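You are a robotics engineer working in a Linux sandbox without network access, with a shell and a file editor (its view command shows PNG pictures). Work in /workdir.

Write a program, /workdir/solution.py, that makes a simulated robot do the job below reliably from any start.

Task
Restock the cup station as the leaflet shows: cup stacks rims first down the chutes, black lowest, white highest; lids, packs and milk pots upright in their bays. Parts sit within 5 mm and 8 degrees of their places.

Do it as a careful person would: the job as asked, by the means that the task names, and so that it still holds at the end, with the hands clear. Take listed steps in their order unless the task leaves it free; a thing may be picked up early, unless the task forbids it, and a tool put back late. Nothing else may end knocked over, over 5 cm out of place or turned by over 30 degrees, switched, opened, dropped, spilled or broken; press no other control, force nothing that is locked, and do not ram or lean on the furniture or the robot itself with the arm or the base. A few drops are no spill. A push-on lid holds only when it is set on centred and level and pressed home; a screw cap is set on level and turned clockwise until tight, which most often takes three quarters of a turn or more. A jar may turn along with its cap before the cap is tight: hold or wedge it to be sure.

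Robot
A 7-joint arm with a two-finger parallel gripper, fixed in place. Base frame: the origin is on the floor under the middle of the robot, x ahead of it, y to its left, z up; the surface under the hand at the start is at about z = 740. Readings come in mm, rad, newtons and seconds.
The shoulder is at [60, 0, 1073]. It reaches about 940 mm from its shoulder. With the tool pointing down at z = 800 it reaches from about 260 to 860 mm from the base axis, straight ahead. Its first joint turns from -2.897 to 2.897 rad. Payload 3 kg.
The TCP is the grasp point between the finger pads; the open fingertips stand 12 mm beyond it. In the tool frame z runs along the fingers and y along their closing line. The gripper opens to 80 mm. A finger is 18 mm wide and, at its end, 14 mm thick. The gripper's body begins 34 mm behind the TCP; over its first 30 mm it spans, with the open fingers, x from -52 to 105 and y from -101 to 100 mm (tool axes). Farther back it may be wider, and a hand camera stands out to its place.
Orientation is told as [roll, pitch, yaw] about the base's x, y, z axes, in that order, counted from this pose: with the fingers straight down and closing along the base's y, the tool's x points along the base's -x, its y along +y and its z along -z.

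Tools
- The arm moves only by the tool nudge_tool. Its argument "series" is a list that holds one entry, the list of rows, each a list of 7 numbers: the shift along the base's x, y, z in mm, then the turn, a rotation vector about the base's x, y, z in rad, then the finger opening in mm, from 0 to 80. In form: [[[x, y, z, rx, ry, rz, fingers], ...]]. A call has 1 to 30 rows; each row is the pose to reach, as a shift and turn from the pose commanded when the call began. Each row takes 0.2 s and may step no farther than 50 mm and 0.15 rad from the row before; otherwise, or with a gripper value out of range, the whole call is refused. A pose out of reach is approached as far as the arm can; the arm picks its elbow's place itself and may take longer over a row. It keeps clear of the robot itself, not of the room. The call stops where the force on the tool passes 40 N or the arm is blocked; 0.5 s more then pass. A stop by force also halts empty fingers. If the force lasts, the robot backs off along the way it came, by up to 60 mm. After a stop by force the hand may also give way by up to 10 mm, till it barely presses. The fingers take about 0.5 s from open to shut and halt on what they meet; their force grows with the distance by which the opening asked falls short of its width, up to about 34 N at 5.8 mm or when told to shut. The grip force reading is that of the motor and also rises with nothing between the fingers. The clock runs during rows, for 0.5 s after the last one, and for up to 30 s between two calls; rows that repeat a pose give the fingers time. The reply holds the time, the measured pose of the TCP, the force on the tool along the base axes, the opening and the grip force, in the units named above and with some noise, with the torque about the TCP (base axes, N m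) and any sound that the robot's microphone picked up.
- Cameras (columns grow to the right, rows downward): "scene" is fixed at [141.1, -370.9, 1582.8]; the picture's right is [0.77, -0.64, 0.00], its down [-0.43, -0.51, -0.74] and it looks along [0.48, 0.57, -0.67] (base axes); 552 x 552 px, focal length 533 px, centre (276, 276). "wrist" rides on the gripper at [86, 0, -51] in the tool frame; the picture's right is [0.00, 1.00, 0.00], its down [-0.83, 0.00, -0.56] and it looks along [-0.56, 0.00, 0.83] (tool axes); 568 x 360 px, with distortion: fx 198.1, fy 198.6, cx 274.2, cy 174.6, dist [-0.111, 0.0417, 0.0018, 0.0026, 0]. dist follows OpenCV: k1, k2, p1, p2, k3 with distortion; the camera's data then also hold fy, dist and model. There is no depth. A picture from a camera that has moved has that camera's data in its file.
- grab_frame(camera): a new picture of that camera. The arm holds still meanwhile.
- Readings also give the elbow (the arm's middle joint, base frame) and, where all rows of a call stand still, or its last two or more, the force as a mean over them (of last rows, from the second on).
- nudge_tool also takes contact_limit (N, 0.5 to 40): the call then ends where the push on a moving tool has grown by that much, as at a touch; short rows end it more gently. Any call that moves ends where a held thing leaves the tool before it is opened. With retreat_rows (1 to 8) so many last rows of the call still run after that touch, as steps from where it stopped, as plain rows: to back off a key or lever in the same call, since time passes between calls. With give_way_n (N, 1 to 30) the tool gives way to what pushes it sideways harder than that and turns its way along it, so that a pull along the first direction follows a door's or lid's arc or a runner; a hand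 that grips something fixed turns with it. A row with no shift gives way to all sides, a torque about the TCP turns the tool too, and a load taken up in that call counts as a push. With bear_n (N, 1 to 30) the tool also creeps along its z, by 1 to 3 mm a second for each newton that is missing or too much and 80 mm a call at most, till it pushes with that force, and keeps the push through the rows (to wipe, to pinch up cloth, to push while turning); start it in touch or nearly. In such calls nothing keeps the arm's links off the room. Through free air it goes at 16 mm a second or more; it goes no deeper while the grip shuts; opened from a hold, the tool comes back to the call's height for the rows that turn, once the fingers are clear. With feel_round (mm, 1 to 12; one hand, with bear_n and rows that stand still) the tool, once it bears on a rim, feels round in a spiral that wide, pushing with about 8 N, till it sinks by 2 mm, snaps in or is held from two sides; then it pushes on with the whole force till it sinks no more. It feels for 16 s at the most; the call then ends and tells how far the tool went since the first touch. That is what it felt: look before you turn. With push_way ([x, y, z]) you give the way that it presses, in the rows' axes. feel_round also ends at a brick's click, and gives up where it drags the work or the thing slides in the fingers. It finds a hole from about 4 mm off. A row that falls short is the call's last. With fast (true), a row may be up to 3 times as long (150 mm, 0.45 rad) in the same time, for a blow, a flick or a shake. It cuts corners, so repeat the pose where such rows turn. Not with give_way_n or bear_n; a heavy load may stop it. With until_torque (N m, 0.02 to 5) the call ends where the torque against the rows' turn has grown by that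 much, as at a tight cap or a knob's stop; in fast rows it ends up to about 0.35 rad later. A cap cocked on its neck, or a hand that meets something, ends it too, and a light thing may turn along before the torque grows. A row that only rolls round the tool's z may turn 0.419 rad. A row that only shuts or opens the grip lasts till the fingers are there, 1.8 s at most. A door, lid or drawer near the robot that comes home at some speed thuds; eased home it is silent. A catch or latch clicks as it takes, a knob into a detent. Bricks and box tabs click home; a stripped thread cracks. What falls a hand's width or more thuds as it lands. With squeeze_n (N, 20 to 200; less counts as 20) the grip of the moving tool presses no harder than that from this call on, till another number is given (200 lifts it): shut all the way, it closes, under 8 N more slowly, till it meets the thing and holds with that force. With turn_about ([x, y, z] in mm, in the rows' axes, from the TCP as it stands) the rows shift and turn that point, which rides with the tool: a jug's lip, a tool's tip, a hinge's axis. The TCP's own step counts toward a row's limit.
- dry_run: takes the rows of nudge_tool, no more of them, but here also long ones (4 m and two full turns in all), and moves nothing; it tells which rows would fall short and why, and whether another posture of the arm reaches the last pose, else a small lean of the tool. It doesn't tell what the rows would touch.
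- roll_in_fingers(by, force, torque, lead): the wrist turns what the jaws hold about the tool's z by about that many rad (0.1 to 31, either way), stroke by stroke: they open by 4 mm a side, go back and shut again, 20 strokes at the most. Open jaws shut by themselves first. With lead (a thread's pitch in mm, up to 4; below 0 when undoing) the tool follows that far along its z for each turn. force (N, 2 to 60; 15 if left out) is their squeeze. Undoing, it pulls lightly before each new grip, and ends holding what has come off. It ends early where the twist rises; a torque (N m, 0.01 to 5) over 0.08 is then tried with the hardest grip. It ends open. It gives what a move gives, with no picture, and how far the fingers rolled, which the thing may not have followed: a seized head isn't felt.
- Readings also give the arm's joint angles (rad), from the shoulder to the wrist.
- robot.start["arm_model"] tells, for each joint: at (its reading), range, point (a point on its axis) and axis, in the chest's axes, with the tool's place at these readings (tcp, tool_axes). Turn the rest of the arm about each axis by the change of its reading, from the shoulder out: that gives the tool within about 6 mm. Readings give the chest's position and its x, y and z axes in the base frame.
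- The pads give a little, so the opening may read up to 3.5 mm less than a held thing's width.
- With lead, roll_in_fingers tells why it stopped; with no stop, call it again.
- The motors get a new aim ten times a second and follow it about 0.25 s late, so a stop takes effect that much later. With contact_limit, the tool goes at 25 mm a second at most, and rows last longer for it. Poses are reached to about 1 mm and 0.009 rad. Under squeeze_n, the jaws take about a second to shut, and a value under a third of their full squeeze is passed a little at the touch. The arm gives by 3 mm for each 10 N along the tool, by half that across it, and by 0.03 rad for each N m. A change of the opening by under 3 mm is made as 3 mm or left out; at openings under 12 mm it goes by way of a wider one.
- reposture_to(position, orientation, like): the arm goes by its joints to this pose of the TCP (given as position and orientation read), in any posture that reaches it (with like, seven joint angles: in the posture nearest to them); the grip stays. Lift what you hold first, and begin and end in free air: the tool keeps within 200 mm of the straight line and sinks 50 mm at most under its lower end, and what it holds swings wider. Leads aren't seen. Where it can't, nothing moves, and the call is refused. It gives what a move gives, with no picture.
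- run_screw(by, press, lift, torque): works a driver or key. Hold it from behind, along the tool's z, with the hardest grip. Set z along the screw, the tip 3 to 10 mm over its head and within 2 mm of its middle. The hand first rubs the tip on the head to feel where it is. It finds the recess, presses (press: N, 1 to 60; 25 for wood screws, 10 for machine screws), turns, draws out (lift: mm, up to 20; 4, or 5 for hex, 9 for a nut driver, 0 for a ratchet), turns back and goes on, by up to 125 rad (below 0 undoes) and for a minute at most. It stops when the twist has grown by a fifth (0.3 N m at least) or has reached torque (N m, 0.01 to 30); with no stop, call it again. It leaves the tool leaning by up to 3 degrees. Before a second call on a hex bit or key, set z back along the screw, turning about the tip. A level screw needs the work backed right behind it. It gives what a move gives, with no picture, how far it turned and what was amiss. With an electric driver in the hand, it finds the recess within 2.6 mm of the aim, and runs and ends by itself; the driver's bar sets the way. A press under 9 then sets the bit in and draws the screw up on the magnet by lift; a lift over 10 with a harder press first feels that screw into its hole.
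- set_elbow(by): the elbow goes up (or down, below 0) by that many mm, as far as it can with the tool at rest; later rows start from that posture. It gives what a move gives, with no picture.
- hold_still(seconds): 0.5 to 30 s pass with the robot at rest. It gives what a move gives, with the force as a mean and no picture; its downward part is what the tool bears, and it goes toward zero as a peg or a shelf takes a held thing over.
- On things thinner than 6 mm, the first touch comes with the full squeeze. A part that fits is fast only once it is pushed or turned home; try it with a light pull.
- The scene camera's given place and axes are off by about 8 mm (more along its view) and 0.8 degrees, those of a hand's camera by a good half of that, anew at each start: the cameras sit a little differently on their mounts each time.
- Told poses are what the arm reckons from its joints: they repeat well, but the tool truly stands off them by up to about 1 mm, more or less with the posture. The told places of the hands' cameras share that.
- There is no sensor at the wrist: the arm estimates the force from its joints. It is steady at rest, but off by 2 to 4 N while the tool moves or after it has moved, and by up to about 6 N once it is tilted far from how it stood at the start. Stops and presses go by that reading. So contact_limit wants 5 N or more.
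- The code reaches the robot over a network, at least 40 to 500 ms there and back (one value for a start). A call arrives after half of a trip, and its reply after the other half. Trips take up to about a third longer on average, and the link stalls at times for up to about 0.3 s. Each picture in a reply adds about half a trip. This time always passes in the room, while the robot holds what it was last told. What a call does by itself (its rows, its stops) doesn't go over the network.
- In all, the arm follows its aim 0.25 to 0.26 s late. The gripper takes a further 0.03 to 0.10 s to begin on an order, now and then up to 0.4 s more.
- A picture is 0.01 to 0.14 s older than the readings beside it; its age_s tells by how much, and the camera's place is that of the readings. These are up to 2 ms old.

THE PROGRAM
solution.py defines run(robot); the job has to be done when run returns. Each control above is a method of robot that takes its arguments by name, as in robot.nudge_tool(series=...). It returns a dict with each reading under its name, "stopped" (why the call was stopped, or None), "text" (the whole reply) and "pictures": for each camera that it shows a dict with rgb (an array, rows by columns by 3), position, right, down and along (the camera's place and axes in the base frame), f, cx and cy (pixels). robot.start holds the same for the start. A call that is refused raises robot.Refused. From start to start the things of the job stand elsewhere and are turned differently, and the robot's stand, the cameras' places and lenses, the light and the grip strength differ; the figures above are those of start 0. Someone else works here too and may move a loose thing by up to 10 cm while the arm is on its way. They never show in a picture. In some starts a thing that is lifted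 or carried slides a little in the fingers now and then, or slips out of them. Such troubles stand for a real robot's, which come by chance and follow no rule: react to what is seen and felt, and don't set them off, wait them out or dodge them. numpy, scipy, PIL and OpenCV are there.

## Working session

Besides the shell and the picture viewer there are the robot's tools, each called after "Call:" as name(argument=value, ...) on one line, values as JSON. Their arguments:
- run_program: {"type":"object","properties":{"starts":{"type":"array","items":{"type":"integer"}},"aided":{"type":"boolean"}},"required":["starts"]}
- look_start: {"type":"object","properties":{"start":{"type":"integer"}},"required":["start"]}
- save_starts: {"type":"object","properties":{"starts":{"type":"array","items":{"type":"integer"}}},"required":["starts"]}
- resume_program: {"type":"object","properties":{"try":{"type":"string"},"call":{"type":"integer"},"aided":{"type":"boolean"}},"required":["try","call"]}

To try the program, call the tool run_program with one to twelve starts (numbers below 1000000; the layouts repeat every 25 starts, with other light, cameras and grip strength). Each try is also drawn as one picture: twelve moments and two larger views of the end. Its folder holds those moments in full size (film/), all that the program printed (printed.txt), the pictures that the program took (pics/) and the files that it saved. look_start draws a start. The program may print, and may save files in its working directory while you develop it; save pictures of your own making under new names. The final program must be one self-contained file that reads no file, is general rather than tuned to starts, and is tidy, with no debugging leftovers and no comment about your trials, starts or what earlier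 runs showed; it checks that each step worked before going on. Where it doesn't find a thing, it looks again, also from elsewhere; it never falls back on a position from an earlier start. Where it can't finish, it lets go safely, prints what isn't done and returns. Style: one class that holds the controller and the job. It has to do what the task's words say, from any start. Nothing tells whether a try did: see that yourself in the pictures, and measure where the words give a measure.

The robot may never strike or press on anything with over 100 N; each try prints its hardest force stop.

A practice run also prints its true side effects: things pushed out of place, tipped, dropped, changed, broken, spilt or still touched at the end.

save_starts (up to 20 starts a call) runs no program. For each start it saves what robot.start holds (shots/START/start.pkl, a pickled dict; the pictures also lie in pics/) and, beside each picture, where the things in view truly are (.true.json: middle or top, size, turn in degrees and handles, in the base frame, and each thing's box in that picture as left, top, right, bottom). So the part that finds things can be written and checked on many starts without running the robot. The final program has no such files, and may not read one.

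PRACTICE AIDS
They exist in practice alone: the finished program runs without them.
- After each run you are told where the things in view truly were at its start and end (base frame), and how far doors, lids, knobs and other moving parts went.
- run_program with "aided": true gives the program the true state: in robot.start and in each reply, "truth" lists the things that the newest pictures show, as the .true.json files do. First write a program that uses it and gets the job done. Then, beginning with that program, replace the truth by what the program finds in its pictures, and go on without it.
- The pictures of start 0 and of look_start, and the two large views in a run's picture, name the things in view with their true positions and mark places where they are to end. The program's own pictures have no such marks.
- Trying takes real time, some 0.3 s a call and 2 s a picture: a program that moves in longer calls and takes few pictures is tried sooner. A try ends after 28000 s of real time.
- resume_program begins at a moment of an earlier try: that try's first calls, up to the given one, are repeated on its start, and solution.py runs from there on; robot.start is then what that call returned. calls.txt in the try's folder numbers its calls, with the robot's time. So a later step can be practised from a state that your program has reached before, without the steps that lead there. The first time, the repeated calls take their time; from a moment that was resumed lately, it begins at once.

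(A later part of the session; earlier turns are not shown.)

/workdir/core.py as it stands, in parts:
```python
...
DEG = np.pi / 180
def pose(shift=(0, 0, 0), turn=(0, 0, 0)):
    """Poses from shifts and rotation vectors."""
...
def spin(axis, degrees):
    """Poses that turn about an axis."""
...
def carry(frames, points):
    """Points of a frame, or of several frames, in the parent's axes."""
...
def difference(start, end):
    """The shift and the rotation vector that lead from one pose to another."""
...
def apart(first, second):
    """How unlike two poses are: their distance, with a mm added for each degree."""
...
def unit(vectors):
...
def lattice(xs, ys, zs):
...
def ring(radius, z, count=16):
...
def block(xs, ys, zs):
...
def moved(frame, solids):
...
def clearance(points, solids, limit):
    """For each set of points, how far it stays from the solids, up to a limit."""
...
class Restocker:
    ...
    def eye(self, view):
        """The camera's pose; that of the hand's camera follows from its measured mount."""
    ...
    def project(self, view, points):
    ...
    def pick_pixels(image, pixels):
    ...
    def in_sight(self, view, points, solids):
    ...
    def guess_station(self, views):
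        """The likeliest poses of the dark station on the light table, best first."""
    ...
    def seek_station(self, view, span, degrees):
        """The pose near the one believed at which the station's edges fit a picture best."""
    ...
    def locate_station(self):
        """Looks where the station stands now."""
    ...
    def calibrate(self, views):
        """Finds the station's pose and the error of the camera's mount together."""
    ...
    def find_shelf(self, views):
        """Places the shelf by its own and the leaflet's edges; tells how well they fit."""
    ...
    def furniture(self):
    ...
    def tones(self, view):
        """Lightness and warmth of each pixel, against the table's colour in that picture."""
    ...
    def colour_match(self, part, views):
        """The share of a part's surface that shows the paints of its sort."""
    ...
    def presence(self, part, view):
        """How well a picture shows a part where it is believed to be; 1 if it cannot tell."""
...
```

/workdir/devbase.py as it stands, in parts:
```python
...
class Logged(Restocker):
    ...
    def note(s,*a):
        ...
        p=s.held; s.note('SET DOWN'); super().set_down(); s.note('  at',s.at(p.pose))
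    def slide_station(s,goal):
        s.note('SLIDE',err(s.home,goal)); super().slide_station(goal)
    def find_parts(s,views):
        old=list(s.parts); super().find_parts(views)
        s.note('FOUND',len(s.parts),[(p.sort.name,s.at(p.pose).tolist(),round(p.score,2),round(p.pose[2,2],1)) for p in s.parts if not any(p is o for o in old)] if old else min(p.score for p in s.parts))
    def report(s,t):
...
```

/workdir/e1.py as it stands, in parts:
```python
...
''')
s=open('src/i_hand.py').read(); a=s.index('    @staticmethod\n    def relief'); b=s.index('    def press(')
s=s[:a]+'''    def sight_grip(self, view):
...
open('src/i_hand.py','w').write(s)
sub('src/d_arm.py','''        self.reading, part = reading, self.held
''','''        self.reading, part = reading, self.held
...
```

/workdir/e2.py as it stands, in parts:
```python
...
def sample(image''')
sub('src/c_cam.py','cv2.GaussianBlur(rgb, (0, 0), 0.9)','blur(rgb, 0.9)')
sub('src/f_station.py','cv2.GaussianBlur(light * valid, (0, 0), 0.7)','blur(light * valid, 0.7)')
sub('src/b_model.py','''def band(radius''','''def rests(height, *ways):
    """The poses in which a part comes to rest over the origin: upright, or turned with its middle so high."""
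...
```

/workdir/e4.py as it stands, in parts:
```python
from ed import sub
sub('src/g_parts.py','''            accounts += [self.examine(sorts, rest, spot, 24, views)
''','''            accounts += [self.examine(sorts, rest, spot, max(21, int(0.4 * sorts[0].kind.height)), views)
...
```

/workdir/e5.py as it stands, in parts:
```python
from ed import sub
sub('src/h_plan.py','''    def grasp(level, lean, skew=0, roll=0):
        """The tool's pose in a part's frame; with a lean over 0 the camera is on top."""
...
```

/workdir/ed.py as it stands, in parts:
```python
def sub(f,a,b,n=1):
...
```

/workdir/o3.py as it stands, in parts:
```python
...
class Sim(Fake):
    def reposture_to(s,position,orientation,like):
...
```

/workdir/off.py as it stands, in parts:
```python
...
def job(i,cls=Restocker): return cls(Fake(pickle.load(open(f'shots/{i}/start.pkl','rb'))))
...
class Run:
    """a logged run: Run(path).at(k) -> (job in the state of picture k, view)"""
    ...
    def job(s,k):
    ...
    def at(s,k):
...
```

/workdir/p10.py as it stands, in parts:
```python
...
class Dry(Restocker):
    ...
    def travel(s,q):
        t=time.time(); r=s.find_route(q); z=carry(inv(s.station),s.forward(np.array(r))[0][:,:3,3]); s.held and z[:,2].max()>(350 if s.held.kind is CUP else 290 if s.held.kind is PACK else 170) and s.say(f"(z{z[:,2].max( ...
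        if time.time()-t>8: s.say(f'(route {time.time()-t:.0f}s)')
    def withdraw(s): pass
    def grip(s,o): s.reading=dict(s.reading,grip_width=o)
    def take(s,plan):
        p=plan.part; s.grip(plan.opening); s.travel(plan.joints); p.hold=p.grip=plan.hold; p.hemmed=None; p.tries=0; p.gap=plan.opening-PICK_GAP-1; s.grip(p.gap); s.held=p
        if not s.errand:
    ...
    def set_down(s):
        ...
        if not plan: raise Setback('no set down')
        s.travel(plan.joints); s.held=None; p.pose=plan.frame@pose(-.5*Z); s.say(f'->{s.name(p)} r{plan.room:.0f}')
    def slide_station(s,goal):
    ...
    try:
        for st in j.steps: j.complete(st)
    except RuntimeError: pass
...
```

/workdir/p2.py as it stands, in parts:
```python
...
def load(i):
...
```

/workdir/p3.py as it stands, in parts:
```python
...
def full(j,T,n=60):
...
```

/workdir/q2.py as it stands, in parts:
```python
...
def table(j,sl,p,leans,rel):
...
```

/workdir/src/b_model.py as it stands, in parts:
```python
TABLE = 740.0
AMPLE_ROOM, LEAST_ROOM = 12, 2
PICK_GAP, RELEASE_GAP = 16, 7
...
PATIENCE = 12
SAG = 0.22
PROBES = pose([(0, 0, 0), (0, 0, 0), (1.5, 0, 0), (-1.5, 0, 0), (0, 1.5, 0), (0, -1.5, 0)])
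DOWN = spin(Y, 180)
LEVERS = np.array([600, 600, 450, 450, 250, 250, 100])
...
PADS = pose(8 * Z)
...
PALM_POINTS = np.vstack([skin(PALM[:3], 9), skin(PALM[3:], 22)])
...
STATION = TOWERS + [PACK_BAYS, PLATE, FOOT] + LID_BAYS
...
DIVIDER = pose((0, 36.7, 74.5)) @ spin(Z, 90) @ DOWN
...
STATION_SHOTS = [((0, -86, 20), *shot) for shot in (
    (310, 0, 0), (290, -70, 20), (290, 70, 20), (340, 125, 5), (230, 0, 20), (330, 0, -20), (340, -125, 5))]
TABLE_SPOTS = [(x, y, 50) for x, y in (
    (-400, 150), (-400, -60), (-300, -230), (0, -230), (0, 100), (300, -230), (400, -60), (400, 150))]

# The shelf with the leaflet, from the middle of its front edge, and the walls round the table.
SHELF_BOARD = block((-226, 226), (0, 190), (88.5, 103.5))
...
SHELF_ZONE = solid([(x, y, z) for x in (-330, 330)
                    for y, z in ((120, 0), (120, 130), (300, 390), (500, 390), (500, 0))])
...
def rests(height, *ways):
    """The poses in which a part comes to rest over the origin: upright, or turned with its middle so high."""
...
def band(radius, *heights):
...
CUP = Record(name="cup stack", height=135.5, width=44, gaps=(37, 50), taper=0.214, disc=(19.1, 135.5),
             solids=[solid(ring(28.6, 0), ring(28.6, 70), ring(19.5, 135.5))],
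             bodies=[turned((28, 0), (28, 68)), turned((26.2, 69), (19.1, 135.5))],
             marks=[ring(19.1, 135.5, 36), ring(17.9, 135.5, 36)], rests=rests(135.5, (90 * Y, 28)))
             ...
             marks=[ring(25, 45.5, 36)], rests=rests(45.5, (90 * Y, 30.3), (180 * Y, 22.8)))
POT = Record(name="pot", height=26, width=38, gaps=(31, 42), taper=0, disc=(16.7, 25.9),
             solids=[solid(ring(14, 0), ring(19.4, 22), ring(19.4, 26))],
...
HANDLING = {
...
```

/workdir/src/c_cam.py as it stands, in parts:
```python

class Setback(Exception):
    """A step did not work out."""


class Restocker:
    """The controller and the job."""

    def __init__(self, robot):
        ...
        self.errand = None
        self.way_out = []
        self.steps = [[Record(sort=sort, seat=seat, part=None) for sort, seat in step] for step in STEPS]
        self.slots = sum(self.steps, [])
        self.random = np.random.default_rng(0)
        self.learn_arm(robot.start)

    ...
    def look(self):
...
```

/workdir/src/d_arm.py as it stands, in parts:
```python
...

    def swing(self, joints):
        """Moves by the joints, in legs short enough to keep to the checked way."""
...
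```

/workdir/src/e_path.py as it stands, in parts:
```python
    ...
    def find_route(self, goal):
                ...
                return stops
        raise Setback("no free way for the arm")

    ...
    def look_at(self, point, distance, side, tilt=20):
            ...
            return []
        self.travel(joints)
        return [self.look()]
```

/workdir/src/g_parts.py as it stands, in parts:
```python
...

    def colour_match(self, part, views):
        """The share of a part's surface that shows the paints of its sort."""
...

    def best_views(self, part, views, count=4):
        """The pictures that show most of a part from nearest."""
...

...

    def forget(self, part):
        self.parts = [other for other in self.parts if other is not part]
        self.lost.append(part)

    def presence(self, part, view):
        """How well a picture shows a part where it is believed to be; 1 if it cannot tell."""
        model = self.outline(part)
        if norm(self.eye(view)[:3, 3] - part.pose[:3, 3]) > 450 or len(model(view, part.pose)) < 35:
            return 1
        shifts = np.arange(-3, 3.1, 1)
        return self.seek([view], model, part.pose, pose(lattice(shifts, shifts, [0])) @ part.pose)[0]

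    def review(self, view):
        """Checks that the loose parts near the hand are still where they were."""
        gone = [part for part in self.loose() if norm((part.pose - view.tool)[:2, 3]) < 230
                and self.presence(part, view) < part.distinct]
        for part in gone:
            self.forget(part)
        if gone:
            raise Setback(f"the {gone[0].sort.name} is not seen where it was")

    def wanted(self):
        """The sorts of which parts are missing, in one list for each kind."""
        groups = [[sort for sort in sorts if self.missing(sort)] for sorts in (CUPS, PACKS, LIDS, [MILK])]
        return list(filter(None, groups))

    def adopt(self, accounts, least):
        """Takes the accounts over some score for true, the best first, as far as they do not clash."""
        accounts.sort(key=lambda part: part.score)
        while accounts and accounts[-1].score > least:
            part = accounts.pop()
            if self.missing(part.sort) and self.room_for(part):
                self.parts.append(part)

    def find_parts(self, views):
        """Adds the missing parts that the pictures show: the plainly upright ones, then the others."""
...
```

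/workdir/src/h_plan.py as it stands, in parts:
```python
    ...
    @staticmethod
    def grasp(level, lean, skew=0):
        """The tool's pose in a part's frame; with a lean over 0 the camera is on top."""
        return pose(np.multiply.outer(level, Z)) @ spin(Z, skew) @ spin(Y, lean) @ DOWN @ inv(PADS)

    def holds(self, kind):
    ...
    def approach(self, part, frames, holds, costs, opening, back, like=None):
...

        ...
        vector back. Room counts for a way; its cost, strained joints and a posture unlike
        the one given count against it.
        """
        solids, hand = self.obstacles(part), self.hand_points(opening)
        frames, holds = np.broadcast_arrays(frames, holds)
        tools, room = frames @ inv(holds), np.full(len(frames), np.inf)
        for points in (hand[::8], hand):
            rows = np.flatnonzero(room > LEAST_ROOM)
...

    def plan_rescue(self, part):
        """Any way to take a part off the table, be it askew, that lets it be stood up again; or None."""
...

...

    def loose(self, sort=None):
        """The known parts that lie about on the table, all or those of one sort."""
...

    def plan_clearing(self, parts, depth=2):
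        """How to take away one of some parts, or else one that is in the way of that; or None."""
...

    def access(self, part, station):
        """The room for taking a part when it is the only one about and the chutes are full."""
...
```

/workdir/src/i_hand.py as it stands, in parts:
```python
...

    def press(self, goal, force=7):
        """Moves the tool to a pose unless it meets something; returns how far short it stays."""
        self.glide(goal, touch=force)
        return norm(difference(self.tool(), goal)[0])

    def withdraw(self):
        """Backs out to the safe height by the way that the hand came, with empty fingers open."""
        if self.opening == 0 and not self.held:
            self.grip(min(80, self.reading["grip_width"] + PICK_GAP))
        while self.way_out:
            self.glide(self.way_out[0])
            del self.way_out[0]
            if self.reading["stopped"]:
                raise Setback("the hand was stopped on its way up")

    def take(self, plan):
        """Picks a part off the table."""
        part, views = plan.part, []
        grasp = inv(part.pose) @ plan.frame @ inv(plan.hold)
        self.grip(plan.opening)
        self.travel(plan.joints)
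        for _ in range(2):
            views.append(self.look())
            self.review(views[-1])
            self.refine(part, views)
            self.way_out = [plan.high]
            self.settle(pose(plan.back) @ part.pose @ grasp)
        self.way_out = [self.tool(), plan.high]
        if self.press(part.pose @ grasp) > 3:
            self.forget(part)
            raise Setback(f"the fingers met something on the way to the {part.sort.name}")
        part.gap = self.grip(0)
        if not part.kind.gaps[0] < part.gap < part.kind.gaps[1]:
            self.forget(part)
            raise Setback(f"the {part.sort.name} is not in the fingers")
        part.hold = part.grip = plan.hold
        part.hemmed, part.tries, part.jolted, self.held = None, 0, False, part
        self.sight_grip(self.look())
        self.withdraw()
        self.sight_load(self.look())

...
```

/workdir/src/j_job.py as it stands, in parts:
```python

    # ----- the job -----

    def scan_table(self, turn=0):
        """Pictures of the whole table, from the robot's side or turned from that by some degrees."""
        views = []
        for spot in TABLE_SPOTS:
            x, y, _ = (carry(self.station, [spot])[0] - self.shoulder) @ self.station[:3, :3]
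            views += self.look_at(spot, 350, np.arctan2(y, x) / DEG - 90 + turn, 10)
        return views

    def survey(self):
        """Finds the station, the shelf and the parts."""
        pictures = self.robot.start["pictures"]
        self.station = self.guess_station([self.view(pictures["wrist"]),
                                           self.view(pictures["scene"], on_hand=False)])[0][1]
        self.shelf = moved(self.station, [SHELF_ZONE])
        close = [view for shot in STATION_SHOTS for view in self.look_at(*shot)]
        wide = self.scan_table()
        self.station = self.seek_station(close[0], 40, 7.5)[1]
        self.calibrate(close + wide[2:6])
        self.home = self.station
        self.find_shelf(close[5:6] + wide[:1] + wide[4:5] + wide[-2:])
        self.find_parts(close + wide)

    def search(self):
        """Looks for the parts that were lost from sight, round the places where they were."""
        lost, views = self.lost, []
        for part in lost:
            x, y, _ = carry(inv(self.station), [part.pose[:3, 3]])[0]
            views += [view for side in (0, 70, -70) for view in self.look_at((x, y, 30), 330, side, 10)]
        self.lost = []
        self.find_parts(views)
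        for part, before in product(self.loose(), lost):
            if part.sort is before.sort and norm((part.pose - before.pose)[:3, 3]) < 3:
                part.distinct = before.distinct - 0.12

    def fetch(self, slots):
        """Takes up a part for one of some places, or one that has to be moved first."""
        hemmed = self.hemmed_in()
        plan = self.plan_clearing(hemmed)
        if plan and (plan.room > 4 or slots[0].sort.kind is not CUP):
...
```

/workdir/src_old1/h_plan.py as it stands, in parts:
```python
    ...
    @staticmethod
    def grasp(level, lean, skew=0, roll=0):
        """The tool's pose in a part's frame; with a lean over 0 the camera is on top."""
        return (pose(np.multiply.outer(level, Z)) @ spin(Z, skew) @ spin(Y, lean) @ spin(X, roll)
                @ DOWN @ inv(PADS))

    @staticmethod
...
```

```bash
cd /workdir; cat > s10.py <<'E'
from off import *
for n in sys.argv[1:]:
    r=Run(n); out=[]
    for k in (0,1,2,4,len(r.log)-1):
        j,v=r.at(k)
        if k<15: j.mount=r.job(16).mount; j.station=r.job(16).station; j.shelf=r.job(16).shelf
        o=[]
        for sl in j.slots[12:14]:
            P=j.station@sl.seat; b=band(30.5,12,20,28); pts=carry(P,b[:,:3]); N=b[:,3:]@P[:3,:3].T; ok=((unit(j.eye(v)[:3,3]-pts)*N).sum(1)>.2)&j.in_sight(v,pts,j.furniture())
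            o.append(np.percentile(j.pick_pixels(j.tones(v),j.project(v,pts[ok]))[:,0],[50,85]) if ok.sum()>2 else None)
        out.append(f'{k}:{o}'.replace('array',''))
    print(n,*out)
    j,v=r.at(len(r.log)-1); o=[]
    for i,sl in enumerate(j.slots):
        p=sl.part or Record(kind=sl.sort.kind,sort=sl.sort,pose=j.station@sl.seat); q=copy(p); q.sort=copy(p.sort); q.sort.patches=p.sort.patches[-1:]
        j2=copy(j); j2.parts=[x for x in j.parts if x is not p]
        o.append(f"{i}{'' if sl.part else 'E'}:{j.presence(p,v):.2f}/{j2.colour_match(q,[v]):.1f}")
    print('   ',*o)
E
python3 s10.py 013_start6 013_start7 013_start8 013_start9
```

```text
013_start6 0:[([0.48, 0.5 ]), ([0.46, 0.49])] 1:[([0.48, 0.49]), ([0.28, 0.3 ])] 2:[([0.36, 0.38]), ([0.54, 0.55])] 4:[([0.57, 0.64]), ([0.4 , 0.67])] 270:[([0.03, 0.08]), ([0.04, 0.1 ])]
    0:0.70/1.0 1:0.77/1.0 2:0.72/1.0 3:0.69/1.0 4:0.79/1.0 5:0.69/1.0 6:0.63/1.0 7:0.78/1.0 8:1.00/1.0 9:0.72/1.0 10:0.68/1.0 11E:0.29/0.0 12:0.53/1.0 13:0.47/1.0 14:0.92/0.7 15:0.91/1.0 16:0.94/1.0 17:0.93/0.8 18:0.93/1.0
013_start7 0:[([0.33, 0.34]), ([0.37, 0.39])] 1:[([0.5 , 0.52]), ([0.62, 0.64])] 2:[([0.64, 0.65]), ([0.5 , 0.51])] 4:[None, ([0.49, 0.53])] 328:[([0.04, 0.15]), ([0.04, 0.13])]
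    0:0.79/1.0 1:0.84/1.0 2:0.72/1.0 3E:0.13/0.6 4E:0.09/0.8 5E:0.08/0.8 6:0.64/0.8 7:0.72/1.0 8:1.00/1.0 9:0.79/1.0 10:0.63/1.0 11E:0.42/0.0 12:0.63/1.0 13:0.56/1.0 14:0.91/0.8 15:0.95/1.0 16:0.95/1.0 17:0.94/0.2 18:0.95/1.0
013_start8 0:[([0.52, 0.54]), ([0.49, 0.54])] 1:[([0.54, 0.54]), ([0.32, 0.34])] 2:[([0.42, 0.47]), ([0.59, 0.6 ])] 4:[([0.33, 0.37]), ([0.23, 0.4 ])] 198:[([0.05, 0.12]), ([0.05, 0.12])]
    0E:0.13/0.6 1E:0.09/0.8 2E:0.08/0.5 3:0.76/1.0 4:0.78/1.0 5:0.72/1.0 6:0.65/0.9 7:0.72/1.0 8:1.00/1.0 9:0.74/1.0 10:0.62/1.0 11:0.70/1.0 12:0.47/1.0 13:0.43/1.0 14:0.91/0.8 15:0.92/1.0 16:0.92/1.0 17:0.92/0.9 18:0.92/0.9
013_start9 0:[([0.5 , 0.52]), ([0.51, 0.53])] 1:[([0.46, 0.49]), ([0.34, 0.36])] 2:[([0.42, 0.45]), ([0.59, 0.6 ])] 4:[([0.31, 0.47]), ([0.37, 0.48])] 229:[([0.02, 0.14]), ([0.03, 0.06])]
    0:0.69/1.0 1:0.74/1.0 2:0.79/1.0 3E:0.75/1.0 4E:0.06/0.9 5E:0.12/0.9 6:0.54/1.0 7:0.76/1.0 8:1.00/1.0 9:0.77/1.0 10:0.69/1.0 11:0.77/1.0 12:0.39/1.0 13:0.40/1.0 14:0.87/0.7 15:0.93/1.0 16:0.92/1.0 17:0.90/0.8 18:0.91/0.8
```

```bash
cd /workdir; cat > e6.py <<'E'
from ed import sub
def cut(f,a,b,new):
    s=open(f).read(); i=s.index(a); k=s.index(b,i) if b else len(s); open(f,'w').write(s[:i]+new+s[k:])
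# --- basics
sub('src/c_cam.py','''class Setback(Exception):
    """A step did not work out."""
''','''class Setback(Exception):
    """A step did not work out."""


class NoWay(Setback):
    """The arm cannot get to where it should."""
''')
sub('src/c_cam.py','''        self.way_out = []
''','''        self.way_out = []
        self.setbacks = 0
        self.scans = 0
''')
cut('src/d_arm.py','    def swing(',None,'''    def swing(self, joints, stride=1.0):
        """Moves by the joints, in legs short enough to keep to the checked way."""
        start = self.joints()
        legs = int(np.max(np.abs(joints - start) / [1.0, 0.8, 0.8, 1.2, 1.2, 1.2, 3.0]) / stride) + 1
        for via in np.linspace(start, joints, legs + 1)[1:]:
            tool = self.forward(via[None])[0][0]
            angles = Rotation.from_matrix((tool @ DOWN)[:3, :3]).as_euler("xyz")
            try:
                self.heed(self.robot.reposture_to(
                    position=tool[:3, 3].tolist(), orientation=angles.tolist(), like=via.tolist()))
            except self.robot.Refused as refusal:
                if stride < 1:
                    raise NoWay(f"the arm refuses a move: {refusal}") from refusal
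                return self.swing(joints, 0.3)
            if self.reading["stopped"]:
                raise Setback(f"the arm was stopped: {self.reading['stopped']}")

''')
sub('src/e_path.py','raise Setback("no free way for the arm")','raise NoWay("there is no free way for the arm")')
sub('src/e_path.py','''        self.travel(joints)
        return [self.look()]
''','''        try:
            self.travel(joints)
        except NoWay:
            return []
        return [self.look()]
''')
# --- parts
cut('src/g_parts.py','    def colour_match(','    def best_views(','''    def colour_share(self, part, frame, patch, paint, views):
        """The share of a patch of a part at some pose that shows a paint; None if it is not in sight."""
        others = self.furniture() + self.part_solids(part)
        points, normals, hits = carry(frame, patch[:, :3]), patch[:, 3:] @ frame[:3, :3].T, []
        for view in views:
            slant = (unit(self.eye(view)[:3, 3] - points) * normals).sum(1)
            seen = points[((slant > 0.12) | (slant == 0)) & self.in_sight(view, points, others)]
            hits += list(self.painted(self.pick_pixels(self.tones(view), self.project(view, seen)), paint))
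        return np.mean(hits) if len(hits) > 4 else None

    def colour_match(self, part, views):
        """How well a part shows the paints of its sort; its first patch has to be in sight."""
        first, *others = (self.colour_share(part, part.pose, *patch, views) for patch in part.sort.patches)
        return min(share for share in (first or 0, *others) if share is not None)

''')
cut('src/g_parts.py','    def forget(','    def wanted(','''    def forget(self, part):
        """Notes that a part has to be looked for."""
        self.parts = [other for other in self.parts if other is not part]
        self.lost.append(part)
        self.scans = 0
        if part.slot:
            part.slot.part = None

    def presence(self, part, view):
        """How well a picture shows a part where it is believed to be; 1 if it cannot tell."""
        model = self.outline(part)
        if norm(self.eye(view)[:3, 3] - part.pose[:3, 3]) > 450 or len(model(view, part.pose)) < 35:
            return 1
        return self.seek([view], model, part.pose, NEARBY @ part.pose)[0]

    def seated(self, part, view):
        """Whether a picture shows a part in its place, by its edges and the colour of its top."""
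        score, frame = self.seek([view], self.outline(part), part.pose, part.pose @ NEARBY)
        return score > 0.33 and (self.colour_share(part, frame, *part.sort.patches[-1], [view]) or 0) > 0.4

    def absent(self, view, place):
        """Forgets the loose parts near a pose that a picture does not show, and returns them."""
        gone = [part for part in self.loose() if norm((part.pose - place)[:2, 3]) < 230
                and self.presence(part, view) < part.distinct]
        for part in gone:
            part.distinct -= 0.12
            self.forget(part)
        return gone

    def review(self, view):
        """Checks that the loose parts near the hand are still where they were."""
        if gone := self.absent(view, view.tool):
            raise Setback(f"the {gone[0].sort.name} is not seen where it was")

''')
sub('src/b_model.py','DOWN = spin','NEARBY = pose(lattice(range(-3, 4), range(-3, 4), [0]))\nDOWN = spin')
sub('src/b_model.py','gaps=(31, 42)','gaps=(27, 42)')
# --- planning
sub('src/h_plan.py','''    def grasp(level, lean, skew=0):
        """The tool's pose in a part's frame; with a lean over 0 the camera is on top."""
        return pose(np.multiply.outer(level, Z)) @ spin(Z, skew) @ spin(Y, lean) @ DOWN @ inv(PADS)
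''','''    def grasp(level, lean, skew=0, roll=0):
        """The tool's pose in a part's frame; with a lean over 0 the camera is on top."""
        return (pose(np.multiply.outer(level, Z)) @ spin(Z, skew) @ spin(Y, lean) @ spin(X, roll)
                @ DOWN @ inv(PADS))
''')
sub('src/h_plan.py','''        the one given count against it.
''','''        the one given count against it. After setbacks chance has a say, so that a way
        that failed is not taken again and again.
''')
sub('src/h_plan.py','''        frames, holds = np.broadcast_arrays(frames, holds)
''','''        frames, holds = np.broadcast_arrays(frames, holds)
        costs = costs + np.clip(self.setbacks - 1, 0, 5) * self.random.random(len(frames))
''')
cut('src/h_plan.py','    def plan_rescue(','    def loose(','''    def plan_rescue(self, part, roll=0):
        """Any way to take a part off the table, be it askew, that lets it be set down better; or None."""
        kind, leans = part.kind, (0, 12, -12, 25, -25, 37, -37, 45, 53, -50, 65, 80)
        levels = (74, 90) if kind is PACK else HANDLING[kind.name].levels
        if part.pose[2, 2] < -0.7:
            levels, leans = [0.45 * kind.height], (128, 135, 142)
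        grips = np.array(list(product(levels, leans, range(0, 360, 10), {roll, -roll})), float)
        grips = grips[(carry(self.grasp(*grips.T), PALM_POINTS[::4])[..., 2].min(1) > 8) | (grips[:, 1] > 90)]
        heights, slants, skews, _ = grips.T
        costs, widths = np.abs(slants) / 40 + (heights - levels[0]) / 10, np.full(len(grips), kind.width)
        turns, grips[:, 2] = spin(Z, skews * (kind is not PACK)), skews * (kind is PACK)
        if kind is PACK:
            costs += np.abs((grips[:, 2] + 45) % 90 - 45) / (8 if part.pose[2, 2] > 0.9 else 1)
            widths[np.abs(grips[:, 2] % 180 - 90) < 25] = 25
        plans = [self.approach(part, part.pose @ turns[rows], inv(self.grasp(*grips[rows].T)), costs[rows],
                               width + PICK_GAP, 50 * Z) for width in set(widths) for rows in [widths == width]]
        return max(filter(None, plans), key=lambda plan: plan.merit, default=None)

    def plan_drag(self, part):
        """How to draw a low part into the open with the shut fingers on its top, or None."""
        body = carry(part.pose, part.kind.points)
        top = np.r_[carry(part.pose, [0.3 * part.kind.height * Z])[0, :2], body[:, 2].max()]
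        if top[2] > TABLE + 65:
            return None
        leans, yaws, _ = lattice((0, 15, -15, 30, -30), range(0, 360, 10), [0]).T
        tools = pose(top + 4 * Z) @ self.grasp(0 * leans, leans, yaws)
        plan = self.approach(part, part.pose, inv(tools) @ part.pose, np.abs(leans) / 10, 0, 50 * Z)
        if not plan:
            return None
        solids, shares = self.obstacles(part)[1:], np.linspace(0, 1, 9)[:, None]
        hand = carry(plan.frame @ inv(plan.hold), self.hand_points(0))
        least = min(LEAST_ROOM, clearance(body[None], solids, 10)[0] - 1)
        ways = [way for length in (50, 90, 130) for way in ring(length, 0, 24)
                if carry(inv(self.station), [top + way])[0, 1] > -160
                and clearance(body + (shares * way)[:, None], solids, 10).min() > least
                and clearance(hand + (shares * way)[:, None], solids, 10).min() > LEAST_ROOM]
        plan.way = max(ways, default=None,
                       key=lambda way: clearance((body + way)[None], solids, 80)[0] - norm(way) / 10)
        return plan if ways else None

    def plan_set_down(self, part):
        """How to stand the held part on a free patch of the table, or else to lay it there; or None."""
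        spots = carry(self.station, lattice(range(-480, 481, 20), range(-150, 121, 18), [0]))
        taken = moved(self.station, STATION) + moved(self.home, STATION) + self.shelf + self.part_solids(part)
        if part.kind is not POT:
            taken += moved(self.station, [block((-230, 230), (-400, 0), (0, 100))])
        free = clearance(spots[:, None] + np.outer((5, 20, 80), Z), taken, 110) - part.kind.width / 2
        costs = (np.abs(norm(spots - self.shoulder, axis=1) - 600) / 60 + norm(spots - part.pose[:3, 3], axis=1) / 150
                 - free / 8)
        best = [k for k in np.argsort(costs) if free[k] > 22][:150:3]
        rest = part.kind.rests[1] @ spin(Z, 180) if part.hold[2, 2] > 0.4 else np.eye(4)
        turns = spin(Z, range(0, 360, 20)) @ rest
        frames = (pose(spots[best])[:, None] @ turns).reshape(-1, 4, 4)
        return self.approach(part, frames, part.hold, np.repeat(costs[best], len(turns)),
                             part.gap + PICK_GAP, 50 * Z, self.joints())

''')
cut('src/h_plan.py','    def plan_clearing(','    def access(','''    def plan_clearing(self, parts, roll=0, depth=2):
        """How to take away one of some parts, or else one that is in the way of that; or None."""
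        plan = next(filter(None, (self.plan_rescue(part, roll) for part in parts)), None)
        for part in parts if depth else []:
            if not plan and (way := self.cleared(part).plan_rescue(part, roll)):
                plan = self.plan_clearing(self.in_the_way(way.swept, part), roll, depth - 1)
        return plan

    def hindrances(self, slot):
        """The parts that have to be moved so that a place can be filled: those for it, or others."""
        parts, holds = self.loose(slot.sort), [hold for _, hold in self.holds(slot.sort.kind)]
        if any(self.plan_release(parts[0], slot, hold) for hold in holds):
            return parts
        twin = self.cleared(parts[0])
        way = next(filter(None, (twin.plan_release(parts[0], slot, hold) for hold in holds)), None)
        return self.in_the_way(way.swept) if way else []

''')
# --- handling
cut('src/i_hand.py','    def press(',None,'''    def press(self, goal, force=7):
        """Moves the tool to a pose unless it meets something; returns how far short it stays."""
        self.glide(goal, touch=force)
        return norm(difference(self.tool(), goal)[0])

    def withdraw(self):
        """Backs out to the safe height by the way that the hand came, letting go of all but a load."""
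        if self.opening == 0 and not self.held:
            self.grip(min(80, self.reading["grip_width"] + PICK_GAP))
        while self.way_out:
            self.glide(self.way_out[0])
            del self.way_out[0]
            if self.reading["stopped"]:
                raise Setback("the hand was stopped on its way up")

    def reach(self, plan):
        """Brings the hand close over a loose part; returns the tool's pose for touching it."""
        part, views = plan.part, []
        grasp = inv(part.pose) @ plan.frame @ inv(plan.hold)
        self.grip(plan.opening)
        self.travel(plan.joints)
        for _ in range(2):
            views.append(self.look())
            self.review(views[-1])
            self.refine(part, views)
            self.way_out = [plan.high]
            self.settle(pose(plan.back) @ part.pose @ grasp)
        self.way_out = [self.tool(), plan.high]
        return part.pose @ grasp

    def take(self, plan):
        """Picks a part off the table; the pads turn it square to them."""
        part, axis = plan.part, plan.hold[:3, 2]
        if self.press(self.reach(plan)) > 3:
            self.forget(part)
            raise Setback(f"the fingers met something on the way to the {part.sort.name}")
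        part.gap = self.grip(0)
        if not part.kind.gaps[0] < part.gap < part.kind.gaps[1]:
            self.forget(part)
            raise Setback(f"the {part.sort.name} is not in the fingers")
        part.hold = PADS @ pose(turn=np.cross(axis, unit(axis * (1, 0, 1)))) @ inv(PADS) @ plan.hold
        part.tries, part.jolted, self.held = 0, part.pose[2, 2] < 0.9, part
        self.sight_grip(self.look())
        self.withdraw()
        self.sight_load(self.look())

    def drag(self, plan):
        """Draws a low part over the table with the shut fingers on its top."""
        goal = self.reach(plan)
        self.forget(plan.part)
        if not 1 < self.press(pose(-8 * Z) @ goal) < 18:
            raise Setback(f"the fingers did not come down on the {plan.part.sort.name}")
        self.send(np.outer(np.r_[0, 0, 0, np.linspace(0, 1, 20)], (*plan.way, 0, 0, 0)),
                  bear_n=6, push_way=[0, 0, -1])
        self.way_out = [pose(plan.back) @ self.tool(), pose(plan.way) @ self.way_out[0], *self.way_out]

    def lower(self, plan, target, slack):
        """Brings the held part down as planned and lets go; target(view) tells the pose it is to get."""
        part, back = self.held, pose(plan.back)

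        def aim():
            view = self.look()
            self.sight_load(view)
            if apart(part.hold, plan.hold) > 9:
                raise Setback(f"the {part.sort.name} has slid in the fingers")
            return target(view) @ inv(part.hold)

        def descend(goal, slack):
            if self.press(goal, min(7 + part.tries, 12)) > slack:
                part.tries += 1
                raise Setback(f"the {part.sort.name} met something on its way down")

        self.travel(plan.joints)
        tool = aim()
        self.way_out = [plan.high]
        descend(back @ tool, 6)
        tool = aim()
        self.settle(back @ tool)
        self.way_out = [back @ tool, plan.high]
        descend(tool, slack)
        part.pose, self.held = self.tool() @ part.hold, None
        self.grip(plan.opening)

    def occupy(self, slot, part):
        part.slot, slot.part, part.pose = slot, part, self.station @ slot.seat
        self.parts = [other for other in self.parts if other is not part] + [part]

    def confirm(self, part):
        """Whether a part is seen in its place, from where the hand is or else from the front."""
        return self.seated(part, self.look()) or any(
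            self.seated(part, view) for shot in STATION_SHOTS[:5] for view in self.look_at(*shot))

    def put(self, slot, plan):
        """Puts the held part in its place; each new try aims a little differently."""
        part = self.held
        goal = slot.seat @ PROBES[part.tries] @ inv(self.station @ slot.seat) @ plan.frame
        self.lower(plan, lambda view: self.sight_station(view) @ goal, 6)
        self.occupy(slot, part)
        self.withdraw()
        if not self.confirm(part):
            self.forget(part)
            raise Setback(f"the {part.sort.name} is not seen in its place")

    def set_down(self):
        """Sets the held part on a free patch of the table, feeling for the table."""
        part, plan = self.held, self.plan_set_down(self.held)
        if not plan:
            raise Setback(f"there is no room to set the {part.sort.name} down")

        def target(view):
            self.review(view)
            return pose(-1.5 * Z) @ plan.frame

        self.lower(plan, target, 6 + SAG * part.kind.height)
        self.forget(part)

    def slide_station(self, goal):
        """Slides the station to a pose, holding it by the wall between two of its empty bays."""
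        high = pose(150 * Z) @ DIVIDER
        joints, reached = self.postures((self.station @ high)[None])
        if not reached[0]:
            raise Setback("the station is out of reach")
        self.grip(16)
        self.travel(joints[0])
        self.way_out = [self.tool()]
        self.glide(self.station @ pose(40 * Z) @ DIVIDER)
        start = self.sight_station(self.look())
        self.settle(start @ pose(25 * Z) @ DIVIDER)
        if self.press(start @ DIVIDER) > 3 or self.grip(0) > 6:
            raise Setback("the fingers did not get hold of the station")
        short = self.press(goal @ DIVIDER, 38)
        self.shift_station(self.tool() @ inv(DIVIDER))
        self.way_out, self.unsure = [self.station @ high], True
        if short > 15:
            raise Setback("the station does not slide all the way")
''')
open('src/j_job.py','w').write('''
    # ----- the job -----

    def scan_table(self, turn=0):
        """Pictures of the whole table, from the robot's side or turned from that by some degrees."""
        views = []
        for spot in TABLE_SPOTS:
            x, y, _ = (carry(self.station, [spot])[0] - self.shoulder) @ self.station[:3, :3]
            views += self.look_at(spot, 350, np.arctan2(y, x) / DEG - 90 + turn, 10)
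        return views

    def survey(self):
        """Finds the station, the shelf and the parts."""
        pictures, tried = self.robot.start["pictures"], []
        first = [self.view(pictures["wrist"]), self.view(pictures["scene"], on_hand=False)]
        for _, guess in self.guess_station(first):
            if len(tried) == 3 or any(apart(guess, other) < 50 for other in tried):
                continue
            tried.append(guess)
            self.station, self.shelf, mount = guess, moved(guess, [SHELF_ZONE]), self.mount
            close = [view for shot in STATION_SHOTS for view in self.look_at(*shot)]
            wide = self.scan_table()
            if len(close) > 2:
                self.station = self.seek_station(close[0], 40, 7.5)[1]
                if self.calibrate(close + wide[2:6]) > 0.45:
                    self.home = self.station
                    self.find_shelf(close[5:6] + wide[:1] + wide[4:5] + wide[-2:])
                    return self.find_parts(close + wide)
            self.mount = mount
        raise Setback("the station is not found")

    def search(self, slot):
        """Looks for the parts that were lost from sight, round the places where they were."""
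        views, places = [], []
        for part in list(self.lost):
            if all(norm((part.pose - place)[:2, 3]) > 100 for place in places):
                places.append(part.pose)
                x, y, _ = carry(inv(self.station), [part.pose[:3, 3]])[0]
                for side, tilt in ((0, -12), (70, -5), (-70, 20)):
                    for view in self.look_at((x, y, 30), 330, side, tilt):
                        views.append(view)
                        self.absent(view, part.pose)
        lost, self.lost = self.lost, []
        self.find_parts(views)
        for part, before in product(self.loose(), lost):
            if part.sort is before.sort and norm((part.pose - before.pose)[:3, 3]) < 3:
                part.distinct = min(part.distinct, before.distinct)
        for part in lost:
            if self.missing(part.sort) and part.slot:
                self.occupy(part.slot, part)
            elif self.missing(part.sort) and part.sort is slot.sort and not slot.part:
                self.occupy(slot, part)
                if not self.confirm(part):
                    self.parts.pop()
                    slot.part = None

    def make_room(self, slot):
        """Frees a part that stands too close behind the station; tells whether it did anything.

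        While the bays for the packs are empty, the station may be slid aside and back for that.
        """
        hemmed, movable = self.hemmed_in(), slot is self.steps[2][0]
        plan = self.plan_clearing(hemmed)
        if plan and plan.room < 4 and slot.sort.kind is CUP:
            plan = None
        if hemmed and movable and not plan:
            goal, blockers = self.plan_slide(hemmed[0])
            if goal is not None and not blockers and apart(goal, self.station) > 15:
                self.slide_station(goal)
                return True
            plan = self.plan_clearing(blockers)
            hemmed[0].hemmed = bool(plan)
            if not plan:
                return True
        if plan:
            self.take(plan)
        elif movable and apart(self.home, self.station) > 15:
            self.slide_station(self.home)
        else:
            return False
        return True

    def fetch(self, slot):
        """Takes up a part for a place, or moves one that has to be moved first."""
        if not self.loose(slot.sort):
            self.setbacks = PATIENCE
            raise Setback(f"a {slot.sort.name} is not to be found")
        self.errand = self.plan_transfer(slot, self.loose(slot.sort))
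        if self.errand:
            return self.take(self.errand.pick)
        parts = self.hindrances(slot)
        if plan := self.plan_clearing(parts):
            return self.take(plan)
        if plan := next(filter(None, map(self.plan_drag, parts)), None):
            return self.drag(plan)
        if plan := self.plan_clearing(parts, 12) or self.plan_clearing(parts, 22):
            return self.take(plan)
        self.setbacks += PATIENCE // 3
        for part in parts:
            self.forget(part)
        raise Setback(f"there is no way to bring a {slot.sort.name} to its place")

    def deliver(self, slot):
        """Puts the held part in a place if it belongs there and can be got in; else sets it down."""
        part, plan = self.held, None
        if part.sort is slot.sort and part.tries < len(PROBES) and (self.errand or part.kind is not PACK):
            if self.errand and self.setbacks < 2 and apart(self.errand.release.hold, part.hold) < 6:
                plan = self.errand.release
            else:
                plan = self.plan_release(part, slot, part.hold)
        if plan:
            self.put(slot, plan)
        else:
            self.set_down()

    def advance(self, slot):
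        """Does the next thing toward filling a place."""
        self.withdraw()
        if self.unsure:
            self.locate_station()
        elif self.lost:
            self.search(slot)
        elif self.held:
            self.deliver(slot)
        elif self.wanted() and self.scans < len(SCAN_TURNS):
            self.scans += 1
            self.find_parts(self.scan_table(SCAN_TURNS[self.scans - 1]))
        else:
            self.errand = None
            if not self.make_room(slot):
                self.fetch(slot)

    def fill(self, slot):
        """Fills a place, unless setbacks pile up."""
        self.setbacks = 0
        for _ in range(4 * PATIENCE):
            if slot.part or self.setbacks > PATIENCE:
                break
            try:
                self.advance(slot)
            except Setback as setback:
                self.setbacks += 1
                self.report(setback)

    def free_hand(self):
        """Sets down what is still held, and takes the open hand clear of everything."""
        for _ in range(3):
            try:
                self.withdraw()
                if self.held:
                    self.set_down()
                    self.withdraw()
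                return self.grip(80)
            except Setback as setback:
                self.report(setback)

    def inspect(self):
        """The places in which pictures from the front do not show their parts."""
        self.free_hand()
        views = [view for shot in STATION_SHOTS[2::-1] for view in self.look_at(*shot)]
        return [slot for slot in self.slots
                if not (slot.part and any(self.seated(slot.part, view) for view in views))]

    @staticmethod
    def report(text):
        print(text)

    def restock(self):
        """Does the job, goes once more over what an inspection finds amiss, and tells what is left."""
        amiss = self.slots
        try:
            self.survey()
            for _ in range(2):
                for slot in amiss:
                    self.fill(slot)
                amiss = self.inspect()
                for slot in amiss:
                    if slot.part:
                        self.forget(slot.part)
                if not amiss:
                    return self.report("the station is restocked")
        except (Setback, self.robot.Refused) as setback:
            self.report(setback)
            self.free_hand()
        self.report("not done: " + ", ".join(slot.sort.name for slot in amiss))
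''')
sub('src/b_model.py','# The shelf with the leaflet','SCAN_TURNS = (50, -50)\n\n# The shelf with the leaflet')
sub('src/b_model.py','(400, 150))]\n\nSCAN','(400, 150))]\nSCAN')
# dev tools
sub('p10.py',"        for st in j.steps: j.complete(st)","        for st in j.slots: j.fill(st)")
sub('p10.py',"p.pose=plan.frame@pose(-.5*Z);","p.pose=plan.frame; p.hemmed=None;")
sub('p10.py',"    def withdraw(s): pass","    def withdraw(s): pass\n    def forget(s,p): pass")
sub('p10.py',"s.held and z[:,2].max()>","0 and z[:,2].max()>")
sub('p10.py',"p.hold=p.grip=plan.hold;","ax=plan.hold[:3,2]; p.hold=p.grip=PADS@pose(turn=np.cross(ax,unit(ax*(1,0,1))))@inv(PADS)@plan.hold;")
sub('devbase.py',"    def slide_station(s,goal):","""    def drag(s,plan):
        s.note('DRAG',plan.part.sort.name,s.at(plan.part.pose),'room',plan.room,'way',plan.way@s.station[:3,:3]); super().drag(plan); s.note('  dragged',s.reading['wrist_force'],s.reading['text'][:0])
    def seated(s,part,view):
        q=super().seated(part,view)
        if not q: s.note('  unseen',part.sort.name,s.at(part.pose),s.seek([view],s.outline(part),part.pose,part.pose@NEARBY)[0],s.colour_share(part,part.pose,*part.sort.patches[-1],[view]))
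        return q
    def slide_station(s,goal):""")
sub('devbase.py',"super().slide_station(goal)","super().slide_station(goal); s.note('  slid',s.reading['wrist_force'])")
sub('devbase.py',"round(p.score,2),round(p.pose[2,2],1))","round(float(p.score),2),round(float(p.pose[2,2]),1))")
sub('devbase.py',"else min(p.score for p in s.parts))","else min([p.score for p in s.parts]+[9]))")
E
python3 e6.py; ./build.sh; ./par.sh p10.py $(seq 1 12) | cut -c1-420 | sed 's/ 12 13 14 15 16 17 18$/ ok/; s/0 1 2 3 4 5/C/'
```

```text
1 24s C 6 7 8 9 10 RESCUE suP[277,-71] r12 lv74 sk-90 le45 ro0 ->suP[340,30] r12 11 ok
3 21s C 6 7 8 RESCUE coP[257,107] r12 lv74 sk-110 le-25 ro0 ->coP[440,120] r12 9 10 11 ok
5 27s C RESCUE stP[256,60] r12 lv74 sk-90 le-25 ro0 ->stP[420,-60] r12 6 RESCUE stP[274,148] r12 lv74 sk-90 le25 ro0 ->stP[320,120] r12 7 8 9 10 11 ok
7 24s C SLIDE [-100.    0.] True 0.0 RESCUE stP[175,143] r12 lv74 sk180 le0 ro0 ->stP[260,102] r12 SLIDE [ 0. -0.] True 0.0 6 7 8 pickcoP[273,177] r3 9 10 11 ok
9 33s 0 1 2 RESCUE blC[-270,79] r12 lv110 sk0 le-12 ro0 ->blC[-480,-114] r12 3 4 5 SLIDE [-100.    0.] True 0.0 RESCUE suP[144,151] r12 lv90 sk80 le0 ro0 ->suP[280,102] r12 SLIDE [0. 0.] True 0.0 6 7 8 9 10 11 ok
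11 18s C 6 RESCUE stP[330,224] r11 lv90 sk90 le-50 ro0 ->stP[-340,-96] r12 7 8 9 10 11 ok
2 38s C 6 7 8 9 10 11 ok
4 18s C SLIDE [-60.   0.] True 0.0 RESCUE suP[189,146] r3 lv90 sk180 le0 ro0 ->suP[-400,-150] r12 SLIDE [ 0. -0.] True 0.0 6 7 8 RESCUE coP[249,132] r12 lv90 sk70 le12 ro0 ->coP[320,102] r12 9 10 11 ok
6 25s C 6 7 8 RESCUE coP[220,150] r7 lv90 sk30 le-12 ro0 ->coP[-340,-132] r12 9 RESCUE suP[323,269] r12 lv74 sk-100 le45 ro0 ->suP[340,120] r12 10 RESCUE suP[256,266] r3 lv90 sk-30 le-25 ro-12 ->suP[340,120] r12 11 ok
8 27s C RESCUE stP[220,157] r3 lv74 sk90 le0 ro0 ->stP[-340,-24] r12 SLIDE [-60.   0.] True 0.0 RESCUE suP[273,257] r3 lv90 sk-10 le45 ro0 ->suP[-460,-150] r12 SLIDE [-0.  0.] True 0.0 6 RESCUE stP[268,72] r12 lv74 sk90 le-12 ro0 ->stP[-360,-24] r12 7 8 9 10 11 ok
10 22s C SLIDE [-100.    0.] True 0.0 RESCUE stP[162,153] r11 lv90 sk90 le0 ro0 ->stP[-440,-150] r12 SLIDE [ 0. -0.] True 0.0 6 7 8 RESCUE coP[258,-72] r12 lv74 sk-90 le-12 ro0 ->coP[320,66] r12 9 10 11 ok
12 25s C 6 7 8 9 10 RESCUE suP[388,258] r12 lv74 sk-10 le-50 ro0 ->suP[480,-150] r12 11 ok
```

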